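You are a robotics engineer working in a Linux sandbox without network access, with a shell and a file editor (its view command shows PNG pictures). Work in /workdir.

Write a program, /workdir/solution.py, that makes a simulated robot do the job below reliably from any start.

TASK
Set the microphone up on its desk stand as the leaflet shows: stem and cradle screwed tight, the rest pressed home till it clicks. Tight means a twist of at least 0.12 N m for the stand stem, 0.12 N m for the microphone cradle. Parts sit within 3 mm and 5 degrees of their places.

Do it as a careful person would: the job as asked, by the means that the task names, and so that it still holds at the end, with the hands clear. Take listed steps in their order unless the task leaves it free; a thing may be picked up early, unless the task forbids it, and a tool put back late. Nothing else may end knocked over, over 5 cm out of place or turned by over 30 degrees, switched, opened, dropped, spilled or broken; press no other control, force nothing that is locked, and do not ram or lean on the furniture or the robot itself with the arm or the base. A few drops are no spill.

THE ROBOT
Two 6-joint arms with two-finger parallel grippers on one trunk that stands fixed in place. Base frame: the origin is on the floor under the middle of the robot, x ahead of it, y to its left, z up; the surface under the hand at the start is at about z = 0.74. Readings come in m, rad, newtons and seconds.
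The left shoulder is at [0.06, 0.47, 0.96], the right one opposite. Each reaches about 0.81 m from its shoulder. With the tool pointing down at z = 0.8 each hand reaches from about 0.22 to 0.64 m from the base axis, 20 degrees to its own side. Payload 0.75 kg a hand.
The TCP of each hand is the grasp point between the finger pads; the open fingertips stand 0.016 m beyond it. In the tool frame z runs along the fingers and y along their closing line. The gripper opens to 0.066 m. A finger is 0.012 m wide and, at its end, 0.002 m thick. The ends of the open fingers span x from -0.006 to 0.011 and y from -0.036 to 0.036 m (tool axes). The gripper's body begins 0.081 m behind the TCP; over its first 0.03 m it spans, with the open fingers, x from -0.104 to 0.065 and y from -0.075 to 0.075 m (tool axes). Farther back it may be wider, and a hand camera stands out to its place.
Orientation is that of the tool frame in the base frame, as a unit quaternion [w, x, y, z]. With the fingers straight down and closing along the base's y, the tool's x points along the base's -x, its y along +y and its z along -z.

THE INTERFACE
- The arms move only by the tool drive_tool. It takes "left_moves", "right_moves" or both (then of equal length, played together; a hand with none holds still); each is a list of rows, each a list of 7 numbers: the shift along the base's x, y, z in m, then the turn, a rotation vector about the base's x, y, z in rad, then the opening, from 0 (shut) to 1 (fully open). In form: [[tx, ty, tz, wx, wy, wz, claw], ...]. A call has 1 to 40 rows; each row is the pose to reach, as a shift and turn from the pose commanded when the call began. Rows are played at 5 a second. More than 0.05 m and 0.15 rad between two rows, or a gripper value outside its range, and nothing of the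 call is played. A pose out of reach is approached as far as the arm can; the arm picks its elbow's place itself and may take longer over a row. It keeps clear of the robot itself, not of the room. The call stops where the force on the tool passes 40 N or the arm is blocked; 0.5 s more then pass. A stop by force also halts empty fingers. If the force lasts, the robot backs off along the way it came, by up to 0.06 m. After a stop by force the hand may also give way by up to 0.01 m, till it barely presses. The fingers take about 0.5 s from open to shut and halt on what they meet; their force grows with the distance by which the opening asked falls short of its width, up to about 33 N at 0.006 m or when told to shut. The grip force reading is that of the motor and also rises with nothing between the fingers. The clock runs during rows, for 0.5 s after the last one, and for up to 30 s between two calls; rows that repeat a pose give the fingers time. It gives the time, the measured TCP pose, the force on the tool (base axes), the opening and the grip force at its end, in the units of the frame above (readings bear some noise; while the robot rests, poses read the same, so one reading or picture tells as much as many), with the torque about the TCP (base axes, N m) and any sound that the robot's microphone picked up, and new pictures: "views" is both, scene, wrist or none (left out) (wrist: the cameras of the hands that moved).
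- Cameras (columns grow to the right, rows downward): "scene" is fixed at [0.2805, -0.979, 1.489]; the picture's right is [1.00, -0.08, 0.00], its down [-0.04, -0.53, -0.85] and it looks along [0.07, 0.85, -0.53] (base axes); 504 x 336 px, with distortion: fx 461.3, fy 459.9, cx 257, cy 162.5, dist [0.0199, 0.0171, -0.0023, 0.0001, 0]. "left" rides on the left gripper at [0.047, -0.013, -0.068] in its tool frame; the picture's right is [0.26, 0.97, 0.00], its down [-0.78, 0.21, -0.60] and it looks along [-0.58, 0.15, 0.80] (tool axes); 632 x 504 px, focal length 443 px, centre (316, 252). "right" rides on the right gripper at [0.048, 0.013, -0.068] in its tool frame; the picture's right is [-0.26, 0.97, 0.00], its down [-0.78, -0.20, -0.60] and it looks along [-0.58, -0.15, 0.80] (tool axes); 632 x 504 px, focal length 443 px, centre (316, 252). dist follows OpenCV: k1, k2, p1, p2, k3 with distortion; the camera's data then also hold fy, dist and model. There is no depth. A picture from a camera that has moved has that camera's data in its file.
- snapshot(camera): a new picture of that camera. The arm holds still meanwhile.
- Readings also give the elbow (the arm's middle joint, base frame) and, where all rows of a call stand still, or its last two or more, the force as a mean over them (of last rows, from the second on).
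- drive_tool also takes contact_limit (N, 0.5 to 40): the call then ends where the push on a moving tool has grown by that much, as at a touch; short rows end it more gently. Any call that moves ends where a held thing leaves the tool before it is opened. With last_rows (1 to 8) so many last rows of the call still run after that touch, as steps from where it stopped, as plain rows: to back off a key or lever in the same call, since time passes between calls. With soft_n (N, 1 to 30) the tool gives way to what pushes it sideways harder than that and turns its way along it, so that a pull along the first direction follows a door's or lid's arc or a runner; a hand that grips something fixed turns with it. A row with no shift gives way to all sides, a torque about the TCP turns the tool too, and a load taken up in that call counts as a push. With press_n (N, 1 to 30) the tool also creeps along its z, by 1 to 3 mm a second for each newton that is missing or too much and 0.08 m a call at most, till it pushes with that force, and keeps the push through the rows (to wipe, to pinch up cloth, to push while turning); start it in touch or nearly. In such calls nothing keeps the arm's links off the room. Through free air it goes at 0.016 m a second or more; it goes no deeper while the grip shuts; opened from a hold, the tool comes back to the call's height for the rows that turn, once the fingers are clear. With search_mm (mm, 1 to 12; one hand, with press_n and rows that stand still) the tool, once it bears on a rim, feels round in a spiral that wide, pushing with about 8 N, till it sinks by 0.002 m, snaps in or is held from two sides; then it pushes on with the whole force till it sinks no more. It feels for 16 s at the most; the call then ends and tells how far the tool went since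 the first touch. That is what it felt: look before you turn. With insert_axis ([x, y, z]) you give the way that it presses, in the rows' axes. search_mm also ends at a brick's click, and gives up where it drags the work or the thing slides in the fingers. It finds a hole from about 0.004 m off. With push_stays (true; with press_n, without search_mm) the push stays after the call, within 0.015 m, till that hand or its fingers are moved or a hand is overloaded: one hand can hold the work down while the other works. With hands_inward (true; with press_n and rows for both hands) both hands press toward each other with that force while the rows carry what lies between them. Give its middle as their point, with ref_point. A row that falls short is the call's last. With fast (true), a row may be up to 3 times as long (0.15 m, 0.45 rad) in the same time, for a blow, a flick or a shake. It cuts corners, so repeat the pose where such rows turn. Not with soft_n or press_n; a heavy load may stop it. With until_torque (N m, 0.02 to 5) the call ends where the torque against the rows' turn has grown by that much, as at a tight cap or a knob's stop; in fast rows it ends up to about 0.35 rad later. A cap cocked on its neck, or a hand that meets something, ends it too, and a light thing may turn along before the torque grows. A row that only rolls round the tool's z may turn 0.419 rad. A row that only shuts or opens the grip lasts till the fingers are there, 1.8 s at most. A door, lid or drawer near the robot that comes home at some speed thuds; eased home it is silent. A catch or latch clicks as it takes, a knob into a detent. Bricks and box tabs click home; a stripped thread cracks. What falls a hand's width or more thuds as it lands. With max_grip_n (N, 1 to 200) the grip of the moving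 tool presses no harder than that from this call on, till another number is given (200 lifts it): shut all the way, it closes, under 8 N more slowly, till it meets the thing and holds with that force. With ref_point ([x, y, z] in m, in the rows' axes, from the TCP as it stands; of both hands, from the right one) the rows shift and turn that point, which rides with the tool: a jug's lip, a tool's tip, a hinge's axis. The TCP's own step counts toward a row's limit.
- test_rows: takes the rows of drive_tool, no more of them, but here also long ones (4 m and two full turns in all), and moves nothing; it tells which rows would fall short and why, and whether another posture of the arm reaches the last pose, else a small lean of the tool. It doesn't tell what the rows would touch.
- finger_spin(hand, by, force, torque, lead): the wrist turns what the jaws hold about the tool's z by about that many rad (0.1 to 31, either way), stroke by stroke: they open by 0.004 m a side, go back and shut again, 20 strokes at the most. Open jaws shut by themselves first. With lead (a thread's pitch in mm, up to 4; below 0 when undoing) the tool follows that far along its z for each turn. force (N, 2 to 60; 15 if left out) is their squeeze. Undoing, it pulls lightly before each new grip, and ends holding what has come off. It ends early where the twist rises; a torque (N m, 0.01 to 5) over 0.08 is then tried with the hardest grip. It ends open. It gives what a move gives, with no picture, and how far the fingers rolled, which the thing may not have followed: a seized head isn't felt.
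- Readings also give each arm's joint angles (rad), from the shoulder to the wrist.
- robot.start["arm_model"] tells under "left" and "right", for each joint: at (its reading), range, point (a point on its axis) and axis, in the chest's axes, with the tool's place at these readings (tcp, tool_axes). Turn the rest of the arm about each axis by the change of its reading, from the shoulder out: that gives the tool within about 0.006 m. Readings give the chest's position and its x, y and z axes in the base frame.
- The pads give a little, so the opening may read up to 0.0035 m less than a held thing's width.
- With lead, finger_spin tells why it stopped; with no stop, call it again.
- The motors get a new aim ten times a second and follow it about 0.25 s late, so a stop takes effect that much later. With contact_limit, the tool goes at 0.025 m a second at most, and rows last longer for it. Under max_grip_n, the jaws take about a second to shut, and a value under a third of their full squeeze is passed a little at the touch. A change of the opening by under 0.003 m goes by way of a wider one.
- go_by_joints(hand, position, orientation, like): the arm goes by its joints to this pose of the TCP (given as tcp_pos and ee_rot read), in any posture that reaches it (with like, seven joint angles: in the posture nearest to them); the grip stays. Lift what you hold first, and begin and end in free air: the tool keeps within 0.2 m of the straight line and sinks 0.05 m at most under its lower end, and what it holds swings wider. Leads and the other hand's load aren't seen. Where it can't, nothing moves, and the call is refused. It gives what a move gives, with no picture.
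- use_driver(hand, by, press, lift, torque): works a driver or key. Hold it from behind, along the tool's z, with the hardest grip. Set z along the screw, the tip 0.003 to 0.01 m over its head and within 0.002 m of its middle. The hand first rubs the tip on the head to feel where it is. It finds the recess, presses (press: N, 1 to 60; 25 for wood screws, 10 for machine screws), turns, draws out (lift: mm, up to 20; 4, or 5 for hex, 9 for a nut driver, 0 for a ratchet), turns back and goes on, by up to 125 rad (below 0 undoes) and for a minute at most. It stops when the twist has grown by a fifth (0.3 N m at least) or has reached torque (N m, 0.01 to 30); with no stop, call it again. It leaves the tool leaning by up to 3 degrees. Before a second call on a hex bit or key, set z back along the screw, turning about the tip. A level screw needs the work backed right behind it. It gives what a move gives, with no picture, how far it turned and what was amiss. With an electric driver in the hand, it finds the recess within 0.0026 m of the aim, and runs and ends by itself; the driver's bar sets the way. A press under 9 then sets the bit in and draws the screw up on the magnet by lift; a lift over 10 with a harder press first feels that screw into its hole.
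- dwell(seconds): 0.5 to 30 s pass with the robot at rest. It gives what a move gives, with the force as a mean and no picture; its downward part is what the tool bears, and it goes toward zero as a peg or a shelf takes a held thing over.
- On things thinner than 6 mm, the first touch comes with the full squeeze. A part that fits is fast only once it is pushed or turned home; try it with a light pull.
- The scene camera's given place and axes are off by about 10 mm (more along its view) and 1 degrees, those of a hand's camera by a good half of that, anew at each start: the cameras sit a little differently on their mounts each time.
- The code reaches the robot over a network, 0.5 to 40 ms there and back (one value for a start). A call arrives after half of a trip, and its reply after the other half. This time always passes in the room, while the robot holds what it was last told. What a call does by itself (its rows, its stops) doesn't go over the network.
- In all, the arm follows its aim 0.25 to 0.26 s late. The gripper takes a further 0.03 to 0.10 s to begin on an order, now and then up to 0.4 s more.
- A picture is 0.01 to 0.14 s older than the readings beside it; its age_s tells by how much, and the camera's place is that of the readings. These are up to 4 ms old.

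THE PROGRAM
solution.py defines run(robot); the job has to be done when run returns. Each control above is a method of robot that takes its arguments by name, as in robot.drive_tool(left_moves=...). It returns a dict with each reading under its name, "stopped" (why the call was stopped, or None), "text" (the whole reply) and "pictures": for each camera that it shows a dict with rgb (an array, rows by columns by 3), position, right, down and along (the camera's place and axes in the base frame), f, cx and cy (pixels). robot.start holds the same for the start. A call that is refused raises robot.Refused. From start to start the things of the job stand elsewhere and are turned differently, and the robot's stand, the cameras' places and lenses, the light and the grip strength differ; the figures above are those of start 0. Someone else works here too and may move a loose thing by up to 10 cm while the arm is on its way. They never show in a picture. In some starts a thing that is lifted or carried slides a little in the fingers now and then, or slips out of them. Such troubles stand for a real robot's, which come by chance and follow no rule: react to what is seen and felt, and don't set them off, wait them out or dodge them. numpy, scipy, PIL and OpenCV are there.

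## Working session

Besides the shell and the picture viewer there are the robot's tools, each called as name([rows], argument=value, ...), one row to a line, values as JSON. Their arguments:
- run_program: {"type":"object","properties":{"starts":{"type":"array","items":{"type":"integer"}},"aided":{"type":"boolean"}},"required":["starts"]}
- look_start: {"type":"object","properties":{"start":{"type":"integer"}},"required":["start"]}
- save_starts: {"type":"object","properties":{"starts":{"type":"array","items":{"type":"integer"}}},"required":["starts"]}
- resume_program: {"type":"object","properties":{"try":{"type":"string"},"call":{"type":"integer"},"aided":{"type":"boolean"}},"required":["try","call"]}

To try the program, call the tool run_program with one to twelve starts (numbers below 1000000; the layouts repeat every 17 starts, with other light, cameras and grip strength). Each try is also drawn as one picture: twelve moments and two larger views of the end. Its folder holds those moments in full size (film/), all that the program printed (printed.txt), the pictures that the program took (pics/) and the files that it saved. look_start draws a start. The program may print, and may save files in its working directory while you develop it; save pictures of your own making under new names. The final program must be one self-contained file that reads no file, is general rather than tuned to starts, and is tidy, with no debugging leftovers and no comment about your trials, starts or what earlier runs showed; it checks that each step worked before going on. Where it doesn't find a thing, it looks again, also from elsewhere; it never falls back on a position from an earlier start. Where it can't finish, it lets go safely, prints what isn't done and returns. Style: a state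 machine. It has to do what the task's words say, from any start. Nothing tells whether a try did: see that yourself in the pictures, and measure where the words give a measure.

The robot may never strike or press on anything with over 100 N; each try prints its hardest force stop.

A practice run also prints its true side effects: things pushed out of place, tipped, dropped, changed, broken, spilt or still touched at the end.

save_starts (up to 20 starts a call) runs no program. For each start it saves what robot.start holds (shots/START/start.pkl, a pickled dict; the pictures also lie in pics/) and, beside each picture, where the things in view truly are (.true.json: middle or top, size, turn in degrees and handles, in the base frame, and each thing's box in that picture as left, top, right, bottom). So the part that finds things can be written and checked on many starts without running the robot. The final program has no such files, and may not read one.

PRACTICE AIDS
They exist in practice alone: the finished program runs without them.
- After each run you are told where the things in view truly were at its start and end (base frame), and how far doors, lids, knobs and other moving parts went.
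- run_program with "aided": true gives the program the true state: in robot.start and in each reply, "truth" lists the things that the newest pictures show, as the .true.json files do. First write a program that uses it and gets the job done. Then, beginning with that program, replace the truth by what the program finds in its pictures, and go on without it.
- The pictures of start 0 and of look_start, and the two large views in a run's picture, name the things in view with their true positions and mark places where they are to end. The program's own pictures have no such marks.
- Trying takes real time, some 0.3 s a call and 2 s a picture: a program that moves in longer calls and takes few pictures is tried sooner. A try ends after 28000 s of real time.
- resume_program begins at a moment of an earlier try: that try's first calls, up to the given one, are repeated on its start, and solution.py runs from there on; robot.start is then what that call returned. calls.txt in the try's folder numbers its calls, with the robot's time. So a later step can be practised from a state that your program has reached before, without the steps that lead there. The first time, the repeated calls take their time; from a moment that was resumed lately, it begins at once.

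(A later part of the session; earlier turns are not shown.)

```bash
cd /workdir && cat src/40_picture* src/50_world*
```

```text
# ---------------------------------------------------------------- one picture

def camera_pose(shot):
    u, _, v = np.linalg.svd(np.column_stack([shot["right"], shot["down"], shot["along"]]))
    return pose(shot["position"], u @ v)


def blur(image, sigma):
    return cv2.GaussianBlur(image, (0, 0), sigma)


def round_kernel(radius):
    return cv2.getStructuringElement(cv2.MORPH_ELLIPSE, (2 * radius + 1,) * 2)


def direction_bin(normals):
    return np.round(np.arctan2(normals[:, 1], normals[:, 0]) * 8 / np.pi).astype(int) % 8


class View:
    """A hand camera's picture, the readings that go with it and what was measured in it."""

    def __init__(self, side, shot, q, width):
        self.side, self.q, self.width = side, q, width
        self.rgb = np.asarray(shot["rgb"])
        self.size = np.array(self.rgb.shape[1::-1])
        self.focal, self.centre = shot["f"], np.array([shot["cx"], shot["cy"]]) - 0.5
        self.on_tool = inverse(chain(side, q)[0]) @ camera_pose(shot)
        self.sightings, self.block, self.maps = {}, None, {}
        self.open_pixels = np.ones(self.rgb.shape[:2], bool)

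    def project(self, points):
        return self.focal * points[..., :2] / np.maximum(points[..., 2:], 0.003) + self.centre

    def lookup(self, image, pixels, layer=None):
        """The image's values at the pixels, and which of them are in the picture and off the fingers."""
        whole = np.clip(pixels + 0.5, 0, self.size - 1).astype(np.int32)
        column, row = whole[..., 0], whole[..., 1]
        shown = ((whole > 0) & (whole < self.size - 1)).all(-1) & self.open_pixels[row, column]
        return image[row, column] if layer is None else image[layer, row, column], shown

    def mask_fingers(self, camera_on_tool):
        mask = np.zeros(self.rgb.shape[:2], np.uint8)
        for sign in (-1, 1):
            corners = apply(inverse(camera_on_tool), finger_corners(self.width, sign, -0.055))
            cv2.fillConvexPoly(mask, cv2.convexHull(self.project(corners).astype(np.int32)), 1)
        self.open_pixels = cv2.dilate(mask, round_kernel(5)) == 0

    def wood(self):
        """Which pixels have the colour of the table's top."""
        if "wood" not in self.maps:
            red, green, blue = cv2.split(np.log(blur(self.rgb.astype(np.float32), 1.2) + 4))
            warmth, tint, light = red - blue, green - (red + blue) / 2, (red + green + blue) / 3
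            likely = (warmth > 0.35) & (warmth < 0.95) & (np.abs(tint - 0.1) < 0.08) & (light > 4.2)
            usual = [np.median(x[likely]) if likely.any() else 9 for x in (warmth, tint, light)]
            self.maps["wood"] = ((np.abs(warmth - usual[0]) < 0.22) & (np.abs(tint - usual[1]) < 0.05)
                                 & (light > usual[2] - 0.75))
        return self.maps["wood"]

    def edge_maps(self, reach):
        """For eight directions, how much more edge lies within reach of a pixel than is usual round it."""
        if reach not in self.maps:
            image = blur(self.rgb.astype(np.float32), 1.0)
            gx, gy = cv2.Sobel(image, -1, 1, 0) / 4, cv2.Sobel(image, -1, 0, 1) / 4
            a, b = blur((gx * gx - gy * gy).mean(2), 1.0), blur((2 * gx * gy).mean(2), 1.0)
            size = np.hypot(a, b) + 1e-6
            contrast = np.maximum(np.sqrt(size) - 2, 0) / (image.mean(2) + 30)
            strength = contrast / (contrast + 0.08)
            maps = []
            for angle in np.arange(8, dtype=np.float32) * np.pi / 4:
                edge = strength * np.maximum(0, (a * np.cos(angle) + b * np.sin(angle)) / size) ** 3
                edge = blur(cv2.dilate(edge, round_kernel(reach - 1)), reach / 2)
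                maps.append((100 * (edge - 0.7 * cv2.blur(edge, (41, 41)))).astype(np.int8))
            self.maps[reach] = np.array(maps)
        return self.maps[reach]

    def smooth(self, grain=0):
        """The picture without noise, and without light specks up to a radius in pixels."""
        if ("smooth", grain) not in self.maps:
            image = cv2.morphologyEx(blur(self.rgb.astype(np.float32), 0.7), cv2.MORPH_OPEN, round_kernel(grain))
            self.maps["smooth", grain] = image
        return self.maps["smooth", grain]

    def find_edges(self, pixels, normals, kinds, reach, distance):
        """How far along its normal each expected edge lies, in pixels, and how clear it is (0 to 1)."""
        steps = np.arange(-reach - 2, reach + 3)
        across = pixels[:, None] + steps[:, None] * normals[:, None]
        sideways = normals[:, None, ::-1] * [-1.5, 1.5]

        def sample(image):
            return sum(cv2.remap(image, (across + k * sideways).astype(np.float32), None, cv2.INTER_LINEAR,
                                 borderMode=cv2.BORDER_REPLICATE) for k in (-1, 0, 1)) / 3

        profile, mesh = sample(self.smooth()), kinds == MESH
        if mesh.any():
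            profile[mesh] = sample(self.smooth(min(10, round(2 * MM * self.focal / distance))))[mesh]
        light = profile.mean(2)
        signal = np.choose(np.where(mesh, STEP, kinds)[:, None], [
            np.linalg.norm(profile[:, 3:-1] - profile[:, 1:-3], axis=2) / 1.73,
            np.minimum(light[:, 4:], light[:, :-4]) - light[:, 2:-2],
            cv2.GaussianBlur(profile[..., 0] - profile[..., 1], (7, 1), 1.5)[:, 2:-2] / 2])
        contrast = np.maximum(signal, 0) / (light[:, 2:-2] + 30)
        before, here, after = signal[:, :-2], signal[:, 1:-1], signal[:, 2:]
        clear = ((here >= before) & (here > after) & (here > 2.5)) * (contrast / (contrast + 0.08))[:, 1:-1]
        steps = steps[3:-3]
        best = np.arange(len(pixels)), (clear * np.exp(-(steps / reach) ** 2)).argmax(1)
        curve = np.minimum(before[best] - 2 * here[best] + after[best], -1e-6)
        return steps[best[1]] + np.clip((before[best] - after[best]) / (2 * curve), -0.5, 0.5), clear[best]

    def edge_pixels(self, T, points, tangents):
        """Where a shape's edge points show when it stands at T before the camera, and their normals."""
        near = apply(T, points)
        pixels = self.project(near)
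        along = self.project(apply(T, points + tangents * MM)) - pixels
        usable = (near[:, 2] > 0.025) & (np.linalg.norm(along, axis=1) * near[:, 2] / self.focal > 0.25 * MM)
        return pixels, unit(along)[:, ::-1] * [-1, 1], usable

    def finger_outline(self, camera_on_tool):
        """The fingers' outline as points and directions in the tool's axes."""
        edges = []
        for sign in (-1, 1):
            corners = finger_corners(self.width, sign, -0.034)
            pixels = self.project(apply(inverse(camera_on_tool), corners)).astype(np.float32)
            hull = cv2.convexHull(pixels, returnPoints=False).ravel()
            edges += [along_line(corners[a], corners[b], 1.2 * MM)
                      for a, b in zip(hull, np.roll(hull, 1)) if min(a, b) < 4]
        points, tangents = (np.vstack(x) for x in zip(*edges))
        return points, tangents, np.full(len(points), STEP)

    def measure(self, T, points, tangents, kinds, reach, loose):
        """Fits edge points of a shape that is expected at T before the camera.

        Returns a Sighting, or None if too little is in the picture. loose is how far off the pose may be.
        """
        pixels, normals, usable = self.edge_pixels(T, points, tangents)
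        usable &= ((pixels > 4) & (pixels < self.size - 5)).all(1)
        if usable.sum() < 12:
            return None
        points, pixels, normals = points[usable], pixels[usable], normals[usable]
        near = apply(T, points)
        offset, clear = self.find_edges(pixels, normals, kinds[usable], reach, near[:, 2].mean())
        slope = np.c_[normals, -(normals * near[:, :2]).sum(1) / near[:, 2]] * self.focal / near[:, 2:]
        slope = slope @ T[:3, :3]
        J = np.c_[slope, np.cross(points, slope)]
        change = np.zeros(6)
        for scale in np.array([0.6, 0.4, 0.3, 0.25, 0.25]) * max(reach, 4):
            weight = clear / (1 + ((offset - J @ change) / scale) ** 2) ** 2
            H, b = J.T @ (J * weight[:, None]) * 0.5, J.T @ (weight * offset) * 0.5
            change = np.linalg.solve(H + np.diag(loose ** -2.0), b)
        damping = np.linalg.inv(np.eye(6) + H * SHAPE_ERROR ** 2)
        return Sighting(T, damping @ H, damping @ b, change, weight.mean(), len(points))


SHAPE_ERROR = np.array([0.15 * MM] * 3 + [0.003] * 3)


@dataclass
class Sighting:
    """What one picture says about a pose before the camera: the cost d'Hd - 2b'd of T @ twist(d)."""
    T: np.ndarray
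    H: np.ndarray
    b: np.ndarray
    best: np.ndarray
    quality: float
    count: int
    misfit: float = 0.0
# ---------------------------------------------------------------- what is known of the arms and the things

ARM_ERROR = np.r_[4 * MM, 4 * MM, 4 * MM, 0.006, 0.006, 0.01,
                  np.radians([0.8, 0.6, 0.7, 2.5, 1.6, 2.5]),
                  5 * MM, 5 * MM, 7 * MM, 0.008, 0.008, 0.008]
ARM_INDEX = {"left": np.arange(18), "right": np.arange(18, 36)}
VIEW_ERROR = np.array([0.25 * MM] * 3 + [0.0006] * 3)
SEEN, CLEARLY_SEEN = 0.22, 0.34
FRESH = np.array([7, 7, 0.2, 0.25, 0.25, 3])


def doubt(across, up=0.1 * MM, lean=0.001, yaw=0.001):
    """How far off a pose may be, along and about its own axes."""
    return np.array([across, across, up, lean, lean, yaw])


ON_TABLE, ON_STAND, IN_HAND = "on the table", "on the stand", "in a hand"
UNREST = {ON_TABLE: doubt(1.5 * MM, 0.5 * MM, 0.004, 0.03), ON_STAND: doubt(1.2 * MM, 2 * MM, 0.006),
          IN_HAND: doubt(1.2 * MM, 1.5 * MM, 0.012, 0.03)}
SHIFTS = {ON_TABLE: grid(*[[-0.004, 0, 0.004]] * 2, *[[0]] * 4),
          ON_STAND: grid(*[[-0.003, 0, 0.003]] * 3, *[[0]] * 3),
          IN_HAND: grid(*[[-0.003, 0, 0.003]] * 2, np.arange(-0.012, 0.005, 0.004), *[[0]] * 3)}


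@dataclass(eq=False)
class Spot:
    """A pose that a thing kept for a while: in the room, or in the axes of the tool on one side."""
    guess: np.ndarray
    index: np.ndarray
    rest: str
    side: str


class World:
    """A joint estimate of both arms' errors (stand, joint zeros, camera mount) and of the things' poses."""

    def __init__(self):
        self.x, self.spread = np.zeros(36), np.tile(ARM_ERROR, 2)
        self.views, self.things, self.lost, self.mounts = [], {}, {}, {}

    def stand(self, side):
        return pose(SHOULDER[side]) @ twist(self.x[ARM_INDEX[side][:6]]) @ pose(-SHOULDER[side])

    def zeros(self, side):
        return self.x[ARM_INDEX[side][6:12]]

    def tool(self, side, q):
        return self.stand(side) @ chain(side, q + self.zeros(side))[0]

    def joints(self, side, T, near=np.zeros(6)):
        return solve_joints(side, inverse(self.stand(side)) @ T, near) - self.zeros(side)

    def mount(self, side):
        return self.mounts[side] @ twist(self.x[ARM_INDEX[side][12:]])

    def camera(self, view):
        return self.tool(view.side, view.q) @ view.on_tool @ twist(self.x[ARM_INDEX[view.side][12:]])

    def new_spot(self, T, rest, side, spread):
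        if rest != IN_HAND:
            T = pose([*T[:2, 3], TABLE if rest == ON_TABLE else T[2, 3]], spin(2, yaw_of(T)))
        self.x, self.spread = np.r_[self.x, np.zeros(6)], np.r_[self.spread, UNREST[rest] * spread]
        return Spot(T, len(self.x) - 6 + np.arange(6), rest, side)

    def put(self, name, T, rest=ON_TABLE, side=None, spread=1.0, offset=pose()):
        """Gives a thing a spot of its own."""
        self.things[name] = self.new_spot(T, rest, side, spread), offset

    def fix(self, name, to, offset):
        self.things[name] = self.things[to][0], offset

    def group(self, name):
        """A thing and all that is fixed together with it, each with its pose in their spot's axes."""
        return {other: offset for other, (spot, offset) in self.things.items() if spot is self.things[name][0]}

    def renew(self, name, T, spread=1.0):
        """Gives a thing's whole group a new spot."""
        old = self.things[name][0]
        spot = self.new_spot(T, old.rest, old.side, spread)
        self.things.update({other: (spot, offset) for other, offset in self.group(name).items()})
        return spot

    def lose(self, name, place):
        """Forgets a thing's group, except where it was last and how it hangs together."""
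        self.lost[name] = place, self.group(name)
        for other in self.lost[name][1]:
            del self.things[other]

    def spot_pose(self, spot):
        return spot.guess @ twist(self.x[spot.index])

    def where(self, name):
        """A thing's pose in the room, or in the tool's axes while it is held."""
        spot, offset = self.things[name]
        return self.spot_pose(spot) @ offset

    def held_by(self, name):
        return self.things[name][0].side

    def solids(self, without=()):
        standing = [name for name in self.things if name not in without and not self.held_by(name)]
        return Solids.join(SHAPES[name].solids.placed(self.where(name)) for name in standing)

    def add(self, view):
        self.mounts.setdefault(view.side, view.on_tool)
        view.mask_fingers(self.mount(view.side))
        self.views.append(view)
        for old in self.views[-25:-24]:
            old.maps = {}
        return view

    def linearise(self, view, tolerance):
        """A view's share of the normal equations, with the view's own small pose error taken out."""
        side = view.side
        camera, mount, stand = self.camera(view), self.mount(side), self.stand(side)
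        _, points, axes = chain(side, view.q + self.zeros(side))
        moves = np.hstack([adjoint(pose(SHOULDER[side])),
                           adjoint(stand) @ np.hstack([np.cross(points, axes), axes]).T, adjoint(camera)])
        spots = [spot for spot in view.sightings if spot]
        index = np.concatenate([ARM_INDEX[side]] + [spot.index for spot in spots])
        H = np.diag(np.r_[np.zeros(len(index)), VIEW_ERROR ** -2])
        g = np.zeros(len(H))
        for spot, seen in view.sightings.items():
            J = np.zeros((6, len(H)))
            T = self.spot_pose(spot) if spot else pose()
            if spot and not spot.side:
                J[:, :18] = -adjoint(inverse(T)) @ moves
                J[:, -6:] = J[:, 12:18]
                T = inverse(camera) @ T
            else:
                T = inverse(mount) @ T
                J[:, 12:18] = -adjoint(inverse(T))
            if spot:
                first = 18 + 6 * spots.index(spot)
                J[:, first:first + 6] = np.eye(6)
            d = untwist(inverse(seen.T) @ T)
            seen.misfit = (d - seen.best) @ seen.H @ (d - seen.best)
            weight = 1 / (1 + seen.misfit / tolerance)
            H += weight * J.T @ seen.H @ J
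            g += weight * J.T @ (seen.b - seen.H @ d)
        share = H[:-6, -6:] @ np.linalg.inv(H[-6:, -6:])
        return index, H[:-6, :-6] - share @ H[-6:, :-6], g[:-6] - share @ g[-6:], self.x[index]

    def solve(self, tolerance=60.0):
        H, g = np.diag(self.spread ** -2), -self.x / self.spread ** 2
        for view in self.views:
            if not view.block or np.abs(self.x[view.block[0]] - view.block[3]).max() > 0.001:
                view.block = self.linearise(view, tolerance)
            index, block, pull, at = view.block
            H[np.ix_(index, index)] += block
            g[index] += pull - block @ (self.x[index] - at)
        self.x = self.x + np.linalg.solve(H, g)

    def before_camera(self, view, name):
        """The pose of a thing's spot in a camera's axes."""
        spot = self.things[name][0]
        return inverse(self.mount(view.side) if spot.side else self.camera(view)) @ self.spot_pose(spot)

    def edges(self, view, name, T):
        """The edges that a thing's group shows when its spot is at T before the camera, in the spot's axes."""
        mount, group = self.mount(view.side), self.group(name)
        solids = {other: SHAPES[other].solids.placed((T if other in group else self.before_camera(view, other)) @ offset)
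                  for other, (spot, offset) in self.things.items() if spot.side in (None, view.side)}
        edges = []
        for member, offset in group.items():
            points, tangents, kinds = SHAPES[member].outline(inverse(T @ offset)[:3, 3])
            near = apply(T @ offset, points)
            others = Solids.join(solid for other, solid in solids.items() if other != member)
            seen = ~(others.hides(np.zeros(3), near) | fingers_hide(view.width, mount[:3, 3], apply(mount, near)))
            edges.append((apply(offset, points[seen]), tangents[seen] @ offset[:3, :3].T, kinds[seen]))
        return [np.concatenate(x) for x in zip(*edges)]

    def follow(self, view, name, T, reaches, loose):
        """Pulls a spot before the camera on to the edges in one picture. Returns the last Sighting or None."""
        seen = None
        for reach in reaches:
            seen = view.measure(T, *self.edges(view, name, T), reach, loose)
            if not seen:
                break
            T = T @ twist(seen.best)
        return seen

    def observe(self, views, reaches=(5, 4, 3)):
        """Fits all things that stand in the room to the views and updates the estimate."""
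        standing = {spot: name for name, (spot, _) in self.things.items() if not spot.side}
        for reach in reaches:
            for view in views:
                view.sightings, view.block = {}, None
                for spot, name in standing.items():
                    T = self.before_camera(view, name)
                    far = reach * np.linalg.norm(T[:3, 3]) / view.focal
                    seen = self.follow(view, name, T, [reach], doubt(far, far, 0.02, 0.05))
                    if seen and seen.quality > SEEN:
                        view.sightings[spot] = seen
            self.solve()

    def in_view(self, view, name):
        T = self.before_camera(view, name)
        pixels, _, usable = view.edge_pixels(T, *self.edges(view, name, T)[:2])
        return (usable & ((pixels > 8) & (pixels < view.size - 8)).all(1)).sum() >= 40

    def quality(self, view, name):
        """How well a thing's edges show in a view about where it is believed to be (None if out of sight)."""
        seen = self.follow(view, name, self.before_camera(view, name), (5, 3), doubt(0.5 * MM, 0.3 * MM, 0.003, 0.01))
        return seen.quality if seen and seen.count >= 30 else None

    def shows(self, views, name):
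        """The usual quality of a thing in those views that have it in sight, or None."""
        qualities = [quality for view in views if (quality := self.quality(view, name)) is not None]
        return np.median(qualities) if qualities else None

    def refit(self, view, name):
        """Fits a thing anew to a close view, also a little off where it is expected. Returns whether it shows."""
        spot, expected, best = self.things[name][0], self.before_camera(view, name), None
        for shifts in ([np.zeros(6)], SHIFTS[spot.rest]):
            for shift in shifts:
                seen = self.follow(view, name, expected @ twist(shift), (12, 8, 5, 3), UNREST[spot.rest])
                if seen and (not best or seen.quality > best.quality + 0.01):
                    best = seen
            if best and best.quality > CLEARLY_SEEN:
                break
        if not best or best.quality < SEEN:
            return False
        found = self.spot_pose(spot) @ inverse(expected) @ best.T @ twist(best.best)
        guess = spot.guess if spot.rest == IN_HAND else self.spot_pose(spot)
        moved = (np.abs(untwist(inverse(guess) @ found)) > 2.5 * UNREST[spot.rest]).any()
        spot = self.renew(name, found if moved else guess)
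        self.x[spot.index] = untwist(inverse(spot.guess) @ found)
        view.sightings[spot], view.block = best, None
        self.solve()
        return True

    def fit_mount(self, views):
        """Finds where a camera sits from the fingers, which stay put in its pictures while all else moves."""
        stack = np.array([view.rgb for view in views])
        light = stack.max((0, 3))
        dark = cv2.morphologyEx(np.uint8(light < 0.55 * np.percentile(light, 75)), cv2.MORPH_OPEN, round_kernel(3))
        plain = np.full_like(stack[0], 200)
        for contour in sorted(cv2.findContours(dark, cv2.RETR_EXTERNAL, cv2.CHAIN_APPROX_SIMPLE)[0],
                              key=cv2.contourArea)[-2:]:
            cv2.fillConvexPoly(plain, cv2.convexHull(contour), (30, 30, 30))
        still = self.add(copy.copy(views[-1]))
        for image, reaches in ((plain, (70, 50, 30, 20, 10, 6)), (stack.mean(0), (4, 3))):
            still.rgb, still.maps = image, {}
            for reach in reaches:
                mount = self.mount(still.side)
                seen = still.measure(inverse(mount), *still.finger_outline(mount), reach, ARM_ERROR[12:] * 2)
                still.sightings, still.block = {None: seen}, None
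                self.solve(np.inf)
        for view in views:
            view.mask_fingers(self.mount(view.side))
        return seen.quality > 0.3

    def spot_disc(self, view):
        """Looks for the base as a dark disc on the wood, which works while the camera's pose is still rough."""
        step, corner = 0.004, np.array([0.15, -0.5, TABLE + 0.006])
        cells = corner + step * grid(np.arange(150), np.arange(250), [0])
        back = inverse(self.camera(view))
        pixels = view.project(apply(back, cells))
        wood, shown = view.lookup(view.wood(), pixels)
        red = view.lookup(view.rgb[..., 0], pixels)[0]
        dark = ~wood & (red < 0.75 * np.median(red[wood & shown]) if (wood & shown).any() else False)
        wood, dark, shown = (np.float32(x & shown).reshape(150, 250) for x in (wood, dark, shown))
        radius = np.hypot(*np.mgrid[-20:21, -20:21]) * step
        best, found = 0.6, None
        for scale in (0.86, 0.93, 1.0, 1.07, 1.15):
            score = 1.0
            for image, inner, outer in ((dark, 0.035, 0.055), (wood, 0.061, 0.07)):
                kernel = np.float32((radius > inner * scale) & (radius < outer * scale))
                share = [cv2.filter2D(x, -1, kernel / kernel.sum(), borderType=cv2.BORDER_CONSTANT)
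                         for x in (image, shown)]
                score = score * share[0] / np.maximum(share[1], 0.7)
            if score.max() > best:
                best, found = score.max(), back @ pose(cells[score.argmax()] - 0.006 * scale * Z)
                found[:3, 3] /= scale
        if found is None:
            return None
        mount = self.mount(view.side)
        for reach in (10, 8, 6, 4, 3, 3):
            edges = SHAPES["disc"].outline(inverse(found)[:3, 3])
            shown = ~fingers_hide(view.width, mount[:3, 3], apply(mount @ found, edges[0]))
            seen = view.measure(found, *(x[shown] for x in edges), reach, doubt(0.01, 0.01, 0.03))
            if not seen:
                return None
            found = found @ twist(seen.best)
        return seen if seen.quality > 0.5 and seen.count > 50 else None

    def anchor(self, views):
        """A first correction of the arms from the base's disc alone. Returns the views that agree on it."""
        discs = {view: seen for view in views if (seen := self.spot_disc(view))}
        if len(discs) < 4:
            return []
        middle = np.median([(self.camera(view) @ seen.T)[:3, 3] for view, seen in discs.items()], 0)
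        self.put("base", pose(middle), spread=FRESH * [5, 5, 1, 1, 1, 0.01])
        for view, seen in discs.items():
            view.sightings = {self.things["base"][0]: seen}
        for tolerance in (1e4, 3e3, 1e3, 300, 100, 30, 30):
            for view in discs:
                view.block = None
            self.solve(tolerance)
        return [view for view, seen in discs.items() if seen.misfit < 150]

    def scan(self, shape, views, stance, cells, reach):
        """For a shape in a stance at each of the cells, how well the views show its edges."""
        total, count = np.zeros(len(cells)), np.zeros(len(cells))
        tiles = np.round((cells[:, :2] - cells[:, :2].mean(0)) / 0.06) @ [1000, 1]
        for view in views:
            camera = self.camera(view)
            for tile in np.unique(tiles):
                inside = np.flatnonzero(tiles == tile)
                middle = cells[inside].mean(0)
                T = inverse(camera) @ shifted(stance, middle)
                if (np.abs(view.project(T[:3, 3]) - view.centre) > view.size * 0.8).any():
                    continue
                points, tangents, _ = shape.outline(inverse(T)[:3, 3])
                _, normals, usable = view.edge_pixels(T, points, tangents)
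                keep = np.flatnonzero(usable)
                keep = keep[np.linspace(0, len(keep) - 1, min(len(keep), 70)).astype(int)]
                near = np.float32(apply(T, points[keep])) + np.float32((cells[inside] - middle) @ camera[:3, :3])[:, None]
                edge, shown = view.lookup(view.edge_maps(reach), view.project(near), direction_bin(normals[keep]))
                total[inside] += (edge * shown).sum(1) / max(len(keep), 1) / 100
                count[inside] += shown.sum(1) / max(len(keep), 1)
        return total / (count + 0.15 * len(views))

    def search(self, shape, views, stances, middle, span, step, reach=3):
        """The best pose of a shape on the free table within span of the middle, and its score."""
        cells = middle * [1, 1, 0] + grid(*(np.arange(-s, s + 1e-6, step) for s in span), [TABLE])
        taken = self.solids().distance(cells + 0.01 * Z)
        cells = cells[taken >= min(0.008, taken.max())]
        scores = np.array([self.scan(shape, views, stance, cells, reach) for stance in stances])
        i, j = np.unravel_index(scores.argmax(), scores.shape)
        return shifted(stances[i], cells[j]), scores[i, j]
```

```bash
cd /workdir && cat src/60_room* src/70_hand*
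```

```text
# ---------------------------------------------------------------- keeping clear of things

FINGER_BALLS = np.array([[1, 1, 12.5, 2.5], [7, 1, 12.5, 2.5], [-1, 3.5, 5, 4], [7, 3.5, 5, 4],
                         [-3, 6, -6, 6], [8, 6, -6, 6], [-6, 10.5, -22, 9], [8, 10.5, -22, 9],
                         [-9, 15, -40, 13], [9, 15, -40, 13], [-10, 14, -62, 14], [10, 14, -62, 14]]) * MM
BODY_BALLS = np.array([[x, y, -96, 16] for x in (-14, 14) for y in (-62, -38, -13, 13, 38, 62)]
                      + [[-83, 0, -105, 32], [-45, 0, -115, 26], [52, 0, -77, 22], [38, 0, -102, 20],
                         [0, 0, -128, 36], [0, 0, -165, 34], [0, 0, -200, 34]]) * MM
LOAD_BALLS = {
    "stem": [[0, 0, 12, 15], [0, 0, 35, 10], [0, 0, 55, 10], [0, 0, 73, 9]],
    "cradle": [[0, 0, 11, 13], [0, 0, 31, 25]],
    "body": [[0, 0, z, 16] for z in (14, 36, 58, 80, 104)],
    "grille": [[0, 0, 17, 20], [0, 0, 34, 19]],
    "shield": ([[0, 0, 14, 7], [0, 0, 33, 11], [0, 0, 54, 11]] + [[0, 0, z, 6] for z in range(75, 170, 15)]
               + [[0, 34 * np.cos(a), 209 + 34 * np.sin(a), 9] for a in np.arange(14) * np.pi / 7]),
}
ROBOT_BODY = Solids([pose((-0.12, 0, 0.6)), pose((-0.2, 0, 1.2))] + [pose(p) for p in SHOULDER.values()],
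                    [(0.3, 0.7, 0.235), (0.2, 0.25, 0.5), (0.08, 0.08, 0.12), (0.08, 0.08, 0.12)],
                    [False, False, True, True])
CLUTTER_CORNER, CLUTTER_STEP, CLUTTER_CELLS = np.array([0.1, -0.7, TABLE + 0.005]), 0.01, (80, 141, 34)


def travel_length(change):
    return np.linalg.norm(change * [0.6, 0.6, 0.45, 0.2, 0.2, 0.1], axis=-1)


def passable_part(a, b, passable):
    """The postures on the straight way from a to b up to the first that is not passable, and whether b is reached."""
    Q = np.linspace(a, b, 2 + int(travel_length(b - a) / 0.012))[1:]
    good = passable(Q)
    return Q[:np.argmin(np.r_[good, False])], good.all()


def connect(ends, targets, passable):
    """Grows a tree of ways from each end toward the targets. Returns the first way on which they meet, or None."""
    trees = [[[end]] for end in ends]

    def grow(tree, target):
        way = tree[np.argmin(travel_length(np.array([way[-1] for way in tree]) - target))]
        Q, reached = passable_part(way[-1], target, passable)
        Q = Q if reached else Q[:len(Q) * 3 // 4]
        tree += [way + [q] for q in Q[::-8]]
        return way + list(Q[-1:]), reached

    for i, target in enumerate([ends[0], *targets]):
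        one, _ = grow(trees[i % 2], target)
        other, met = grow(trees[1 - i % 2], one[-1])
        if met:
            return (one + other[-2::-1])[::-1 if i % 2 else 1]
    return None


def shorten(path, passable):
    """Cuts the corners of a way."""
    points = [q for a, b in zip(path, path[1:]) for q in np.linspace(a, b, 2 + int(travel_length(b - a) / 0.05))[1:]]
    short = [path[0]]
    while points:
        far = next((i for i in range(len(points) - 1, 0, -1) if passable_part(short[-1], points[i], passable)[1]), 0)
        short.append(points[far])
        points = points[far + 1:]
    return short


class Room:
    """Distances from an arm to the table, the job's things, the other arm and whatever else stands about."""

    def __init__(self, world):
        self.world, self.hands, self.clutter = world, {}, None
        self.random = np.random.default_rng(1)

    def map_clutter(self, views):
        """Counts as taken all space up to 0.18 m over the table through which no view saw bare wood."""
        world = self.world
        cells = CLUTTER_CORNER + CLUTTER_STEP * grid(*map(np.arange, CLUTTER_CELLS[:2] + (18,)))
        free = np.zeros(len(cells), bool)
        for view in views:
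            near = apply(inverse(world.camera(view)), cells)
            bare = cv2.morphologyEx(np.uint8(view.wood()), cv2.MORPH_OPEN, round_kernel(4)) > 0
            wood, shown = view.lookup(bare, view.project(near))
            free |= wood & shown & (near[:, 2] > 0.05)
        free |= world.solids().distance(cells) < 0.03
        free |= cells[:, 0] < 0.22
        height = (np.cumsum(free.reshape(CLUTTER_CELLS[:2] + (18,)), 2) == 0).sum(2)
        height = ndimage.grey_closing(ndimage.grey_opening(height, 2), 4)
        taken = np.arange(CLUTTER_CELLS[2]) < height[..., None]
        self.clutter = (ndimage.distance_transform_edt(~taken) - ndimage.distance_transform_edt(taken)) * CLUTTER_STEP

    def arm_solids(self, side, q, width):
        """An arm from its elbow on, as boxes and a cylinder."""
        T, points, _ = chain(side, q + self.world.zeros(side))
        along = unit(points[4] - points[2])
        forearm = pose((points[2] + points[4]) / 2, rot(unit(np.cross(Z, along)) * np.arccos(along[2])))
        blocks = np.array([[2, -2, 13, 14, 17], [0, -50, 22, 28, 31], [-20, -105, 96, 78, 30],
                           [50, -80, 25, 25, 25], [0, -175, 38, 38, 60]]) * MM
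        blocks[:2, 3] += width / 2
        solids = Solids([*(T @ pose(blocks[:, :1] * X + blocks[:, 1:2] * Z)), forearm],
                        [*blocks[:, 2:], (0.04, 0.04, 0.18)], [False] * 5 + [True])
        return solids.placed(self.world.stand(side))

    def other_arm(self, side):
        """The other arm as it stands, with what it holds."""
        hand = next(hand for hand in self.hands.values() if hand.side != side)
        solids = self.arm_solids(hand.side, hand.q, hand.width)
        return solids + SHAPES[hand.load[0]].solids.placed(hand.tool @ hand.load[1]) if hand.load else solids

    def unsure(self):
        """The space in which the missing things may stand."""
        lost = self.world.lost.values()
        heights = [max(offset[2, 3] + SHAPES[name].height for name, offset in group.items()) for _, group in lost]
        return Solids([pose([*place[:2], TABLE]) for place, _ in lost], [(0.14, 0.14, h) for h in heights], [True] * len(lost))

    def clearance(self, side, Q, width, load=None, touching=(), extra=Solids()):
        """The least distance to any obstacle in each posture.

        load is a held thing's name and its pose in the tool's axes. The fingers' ends and the load may
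        come near the things named in touching, and the load near the table if "table" is among them.
        """
        world = self.world
        good = within_range(Q)
        out = np.full(len(Q), -1.0)
        if not good.any():
            return out
        T, points, _ = chain(side, Q[good] + world.zeros(side))
        finger = FINGER_BALLS + [0, width / 2, 0, 0]
        balls = np.vstack([finger, finger * [1, -1, 1, 1], BODY_BALLS])
        is_load = np.zeros(len(balls), bool)
        if load:
            held = np.array(LOAD_BALLS[load[0]]) * MM
            balls = np.vstack([balls, np.c_[apply(load[1], held[:, :3]), held[:, 3]]])
            is_load = np.arange(len(balls)) >= len(is_load)
        forearm = points[:, 4:5] + np.linspace(0.15, 1, 6)[:, None] * (points[:, 2:3] - points[:, 4:5])
        centres = apply(world.stand(side), np.concatenate([apply(T, balls[:, :3]), forearm], 1))
        radii, is_load = np.r_[balls[:, 3], [0.036] * 6], np.r_[is_load, [False] * 6]
        may_touch = is_load | np.r_[balls[:, 2] > -0.05, [False] * 6]
        distance = centres[..., 2] - TABLE
        if "table" in touching:
            distance[:, is_load] = 1
        away = [*touching, load and load[0]]
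        touched = [name for name in world.things if name not in touching or name == away[-1]]
        for solids, which in ((world.solids(away) + ROBOT_BODY + extra, slice(None)),
                              (world.solids(touched), ~may_touch)):
            some = centres[:, which]
            distance[:, which] = np.minimum(distance[:, which], solids.distance(some.reshape(-1, 3)).reshape(some.shape[:2]))
        if self.clutter is None:
            other = centres[..., 2] - (TABLE + 0.26)
        else:
            index = np.moveaxis((centres - CLUTTER_CORNER) / CLUTTER_STEP, -1, 0)
            other = ndimage.map_coordinates(self.clutter, index, order=1, mode="nearest")
            other += np.maximum(index[2] - CLUTTER_CELLS[2], 0) * CLUTTER_STEP + 0.01 * may_touch
        out[good] = (np.minimum(distance, other) - radii).min(1)
        return out

    def detours(self, side, ends, count):
        """Random postures about the way between two, most of them higher and nearer to the shoulder."""
        world, random = self.world, self.random
        along = np.clip(random.uniform(-0.3, 1.3, (count, 1)), 0, 1)
        Q = ends[0] + along * (ends[1] - ends[0])
        first, last = world.tool(side, ends)
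        turn = unrot(last[:3, :3] @ first[:3, :3].T)
        T = pose(first[:3, 3] + along * (last - first)[:3, 3], np.array([rot(a * turn) for a in along]) @ first[:3, :3])
        T[::2] = world.tool(side, Q[::2])
        reach = random.uniform(0.02, 0.3, (count, 1))
        shift = reach * unit(random.normal(size=(count, 3)) * 0.7 + Z * 0.8
                             + 0.4 * unit(SHOULDER[side] - T[:, :3, 3]) - 0.4 * T[:, :3, 2])
        yaw, pitch = random.normal(size=(2, count)) * reach[:, 0] * 2
        Q = world.joints(side, pose(T[:, :3, 3] + shift, spin(2, yaw) @ T[:, :3, :3] @ spin(1, pitch / 2)), Q)
        return Q[within_range(Q)]

    def route(self, side, start, goal, width, load=None):
        """Postures between which straight moves of the joints are clear, or None. A load is tipped little."""
        world = self.world
        ends = np.array([np.clip(start, JOINT_LOW + 1e-3, JOINT_HIGH - 1e-3), goal])
        tools = world.tool(side, ends)
        extra = self.other_arm(side) + self.unsure()
        at_ends = self.clearance(side, ends, width, load, (), extra)

        def passable(Q):
            T = world.tool(side, Q)
            gone = np.linalg.norm(T[:, None, :3, 3] - tools[:, :3, 3], axis=2)
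            needed = np.minimum(margin, (at_ends - 0.002 + 8 * margin * gone).min(1))
            good = self.clearance(side, Q, width, load, (), extra) >= needed
            return good & (lean_of(T @ load[1]) < lean_of(tools @ load[1]).max() + tip) if load else good

        for margin, tip in ((0.018, 0.35), (0.018, 0.8), (0.01, 1.6)):
            Q = self.detours(side, ends, 600)
            if path := connect(ends, Q[passable(Q)][:200], passable):
                return shorten(shorten(path, passable)[::-1], passable)[::-1]
        return None
# ---------------------------------------------------------------- moving one hand

STIFFNESS = np.array([43, 265, 227, 10.4, 37, 10.4])
PLAY = np.array([2.3, 3.5, 6, 2, 2, 2]) * 0.001
NOTICED = np.array([0.7, 1.5, 1.5, 2, 2, 2]) * 0.001
SAG = np.array([0, 0.039, 0.023, 0.03, 0.03, 0])


class Trouble(Exception):
    """A step could not be carried out."""


class Missing(Trouble):
    """A thing is not where it was believed to be."""

    def __init__(self, name):
        super().__init__(f"the {name} is not where it was")
        self.name = name


class Hand:
    """One arm. Its aim is kept ahead of the wanted posture by the sag and the friction of each joint."""

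    def __init__(self, robot, side, world, room):
        self.robot, self.side, self.world, self.room = robot, side, world, room
        room.hands[side] = self
        self.clicked = False
        self.read(robot.start)
        self.claw = min(1.0, self.width / FULL_OPENING)
        self.lead, self.unsure = self.slack(self.q)[0], np.ones(6, bool)

    def read(self, reply):
        side = self.side
        q = np.delete(reply[f"{side}_joint angles"], 2) * JOINT_SIGN[side]
        T = chain(side, q)[0]
        error = np.r_[reply[f"{side}_tcp_pos"] - T[:3, 3],
                      unrot(from_quaternion(reply[f"{side}_ee_rot"]) @ T[:3, :3].T)]
        weight = np.array([3, 3, 3, 1, 1, 1])
        J = jacobian(side, q) * weight[:, None]
        self.q = q + np.linalg.solve(J.T @ J + np.eye(6), J.T @ (weight * error))
        self.listen(reply)
        self.width = reply[f"{side}_gripper_width"]
        self.force = np.array(reply[f"{side}_wrist_force"])
        self.twist = -np.array(reply[f"{side}_wrist_torque"]) @ T[:3, 2]

    def listen(self, reply):
        self.clicked |= any(sound in str(reply.get("heard")) for sound in ("snap", "click"))

    @property
    def tool(self):
        return self.world.tool(self.side, self.q)

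    @property
    def load(self):
        held = [name for name in self.world.things if self.world.held_by(name) == self.side]
        return (held[0], self.world.where(held[0])) if held else None

    def joints(self, T, near=None):
        return self.world.joints(self.side, T, self.q if near is None else near)

    def eased(self, T):
        """A tool pose, leant outward as far as is needed to bring it within easy reach."""
        axis = unit(np.cross(T[:3, 3] - SHOULDER[self.side], Z))
        poses = [pose(T[:3, 3], rot(lean * axis) @ T[:3, :3]) for lean in np.arange(0, 0.6, 0.03)]
        return poses[np.argmax(self.joints(np.array(poses))[:, 2] > 0.55)]

    def slack(self, q):
        """The lead that each joint needs against gravity, and against its friction."""
        T, points, axes = chain(self.side, q)
        sag = SAG * np.cross(axes, (T[:3, 3] + points[4]) / 2 - points)[:, 2]
        return sag, PLAY + np.abs(sag) * [0, 0.5, 0, 0, 0, 0]

    def drive(self, aims, claws=None, **options):
        """Plays joint aims as rows from the present aim."""
        start, rows = chain(self.side, self.q + self.lead)[0], []
        for T, claw in zip(chain(self.side, np.array(aims))[0], claws or [self.claw] * len(aims)):
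            rows.append([*(T[:3, 3] - start[:3, 3]), *unrot(T[:3, :3] @ start[:3, :3].T), claw])
        reply = self.robot.drive_tool(**{f"{self.side}_moves": np.array(rows).tolist()}, **options)
        self.read(reply)
        self.claw, self.lead = rows[-1][6], aims[-1] - self.q
        if reply["stopped"] or "press_n" in options:
            self.lead, self.unsure[:] = self.slack(self.q)[0] * ("now the measured one" not in reply["text"]), True
        return reply

    def follow(self, Q, push=0.0, hold=0, **options):
        """Moves through postures. push is a downward force to be added at each of them."""
        start, last, way, aims = self.q, self.q, np.zeros(6), []
        for q in Q:
            sag, play = self.slack(q)
            moved = np.abs(q - last) > NOTICED
            way, last = np.where(moved, np.sign(q - last), way), np.where(moved, q, last)
            bend = -push * jacobian(self.side, q)[2] / STIFFNESS
            aims.append(q + sag + bend + play * np.clip(way + 2 * bend / play, -1, 1))
        reply = self.drive(aims + aims[-1:] * hold, **options)
        if not (push or reply["stopped"]):
            moved = (self.q - start) * way > 0.003
            self.lead += moved * np.where(self.unsure, 1, 0.4) * (sag + play * way - self.lead)
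            self.lead = np.clip(self.lead, sag - play - 0.008, sag + play + 0.008)
            self.unsure &= ~moved
        return reply

    def line(self, T, step=0.012):
        """The postures on a straight line to a tool pose."""
        start, Q = self.tool, [self.q]
        shift, turn = T[:3, 3] - start[:3, 3], unrot(T[:3, :3] @ start[:3, :3].T)
        count = 1 + int(max(np.linalg.norm(shift) / step, np.linalg.norm(turn) / 0.1))
        for part in np.arange(1, count + 1) / count:
            Q.append(self.joints(pose(start[:3, 3] + part * shift, rot(part * turn) @ start[:3, :3]), Q[-1]))
        if not np.isfinite(Q).all() or count > 38:
            raise Trouble(f"the {self.side} hand cannot go straight there")
        return Q[1:]

    def move(self, T, step=0.012, **options):
        return self.expect_free(self.follow(self.line(T, step), **options))

    def settle(self, T, point=(0, 0, 0), within=MM, step=0.012):
        """Goes straight to a pose and corrects until a point of the tool is within reach of its place."""
        for attempt in range(8):
            error = apply(self.tool, np.array([point]))[0] - apply(T, np.array([point]))[0]
            turned = np.linalg.norm(unrot(self.tool[:3, :3] @ T[:3, :3].T))
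            if np.linalg.norm(error * [1, 1, 0.35]) < within * (1 + attempt / 10) and turned < 0.025:
                return
            self.move(T, step, hold=1)

    def expect_free(self, reply):
        if reply["stopped"]:
            raise Trouble(f"the {self.side} hand was stopped: {reply['stopped']}")
        return reply

    def travel(self, goal):
        """Goes to a posture by a clear route."""
        if not within_range(goal):
            raise Trouble(f"the {self.side} hand does not reach there")
        for _ in range(3):
            load = self.load
            route = self.room.route(self.side, self.q, goal, self.width, load)
            if route is None:
                raise Trouble(f"no clear route for the {self.side} hand")
            Q = []
            for a, b in zip(route, route[1:]):
                T = chain(self.side, np.linspace(a, b, 21))[0]
                pace = max(np.linalg.norm(np.diff(T[:, :3, 3], axis=0), axis=1).max() / (0.025 if load else 0.036),
                           max(np.linalg.norm(unrot(u[:3, :3] @ v[:3, :3].T)) for u, v in zip(T, T[1:])) / 0.115,
                           np.abs(b - a).max() / 20 / 0.13)
                speed = np.minimum(1, np.arange(1, int(20 * pace) + 5) / 3)
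                speed = np.minimum(speed, speed[::-1])
                Q += list(a + (np.cumsum(speed) / speed.sum())[:, None] * (b - a))
            for part in np.array_split(Q, 1 + len(Q) // 26):
                self.expect_free(self.follow(part))
            if np.abs(self.q - goal).max() < 0.15:
                return
            if np.abs(self.q - goal)[3] > 1.5:
                self.untangle()
        raise Trouble(f"the {self.side} arm does not take the posture asked")

    def untangle(self):
        """Turns a wrist that has flipped over back, high above the table."""
        self.move(shifted(self.tool, Z * np.clip(TABLE + 0.4 - self.tool[2, 3], 0, 0.2)))
        T = chain(self.side, self.q)[0]
        like = np.insert(solve_joints(self.side, T) * JOINT_SIGN[self.side], 2, 0)
        turn = unrot(T[:3, :3])
        angle = np.linalg.norm(turn)
        self.read(self.robot.go_by_joints(hand=self.side, position=T[:3, 3].tolist(), like=like.tolist(),
                                          orientation=[np.cos(angle / 2), *(np.sin(angle / 2) * unit(turn))]))
        self.lead, self.unsure[:] = self.slack(self.q)[0], True

    def roll(self, angle, step, hold=0, **options):
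        """Turns the last joint alone; any push stays as it is."""
        angles = np.linspace(0, angle, 2 + int(abs(angle) / step))[1:]
        aims = list(self.q + self.lead + np.outer(angles, np.eye(6)[5]))
        return self.drive(aims + aims[-1:] * hold, **options)

    def push(self, force):
        return self.follow([self.q], force, hold=2)

    def feel_in(self):
        """Presses down and feels round for the hole."""
        self.drive([self.q + self.lead] * 3, press_n=8, search_mm=5, insert_axis=[0, 0, -1])

    def back_off(self, distance):
        self.move(self.eased(self.tool @ pose(-distance * Z)))

    def withdraw(self, shift):
        """Goes straight as far along a shift as the way gets no tighter."""
        T = shifted(self.tool, np.linspace(0, 1, 11)[:, None] * shift)
        Q = self.joints(T)
        free = self.room.clearance(self.side, Q, self.width, self.load, extra=self.room.other_arm(self.side))
        reached = np.argmin(np.r_[free >= min(free[0] - 0.003, 0.008), False]) - 1
        if reached > 0 and within_range(Q[reached]):
            self.follow(self.line(T[reached]))

    def grip(self, width):
        """Opens or shuts the fingers to a width; 0 grips with full force."""
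        self.claw = min(1.0, width / FULL_OPENING)
        return self.drive([self.q + self.lead] * 2)

    def view(self):
        reply = self.robot.snapshot(camera=self.side)
        self.listen(reply)
        return self.world.add(View(self.side, reply["pictures"][self.side], self.q, self.width))

    def sees(self, tools, points):
        """Which points of the room the camera would see from each tool pose, past the fingers and the load."""
        mount, model = self.world.mount(self.side), self.world.views[0]
        on_tool = apply(inverse(tools), points).reshape(-1, 3)
        near = apply(inverse(mount), on_tool)
        seen = (np.abs(model.project(near) - model.centre) < model.size / 2 - 15).all(1) & (near[:, 2] > 0.04)
        seen &= ~fingers_hide(self.width - 0.004, mount[:3, 3], on_tool)
        if self.load:
            seen &= ~SHAPES[self.load[0]].solids.placed(self.load[1]).hides(mount[:3, 3], on_tool)
        return seen.reshape(len(tools), -1)
```

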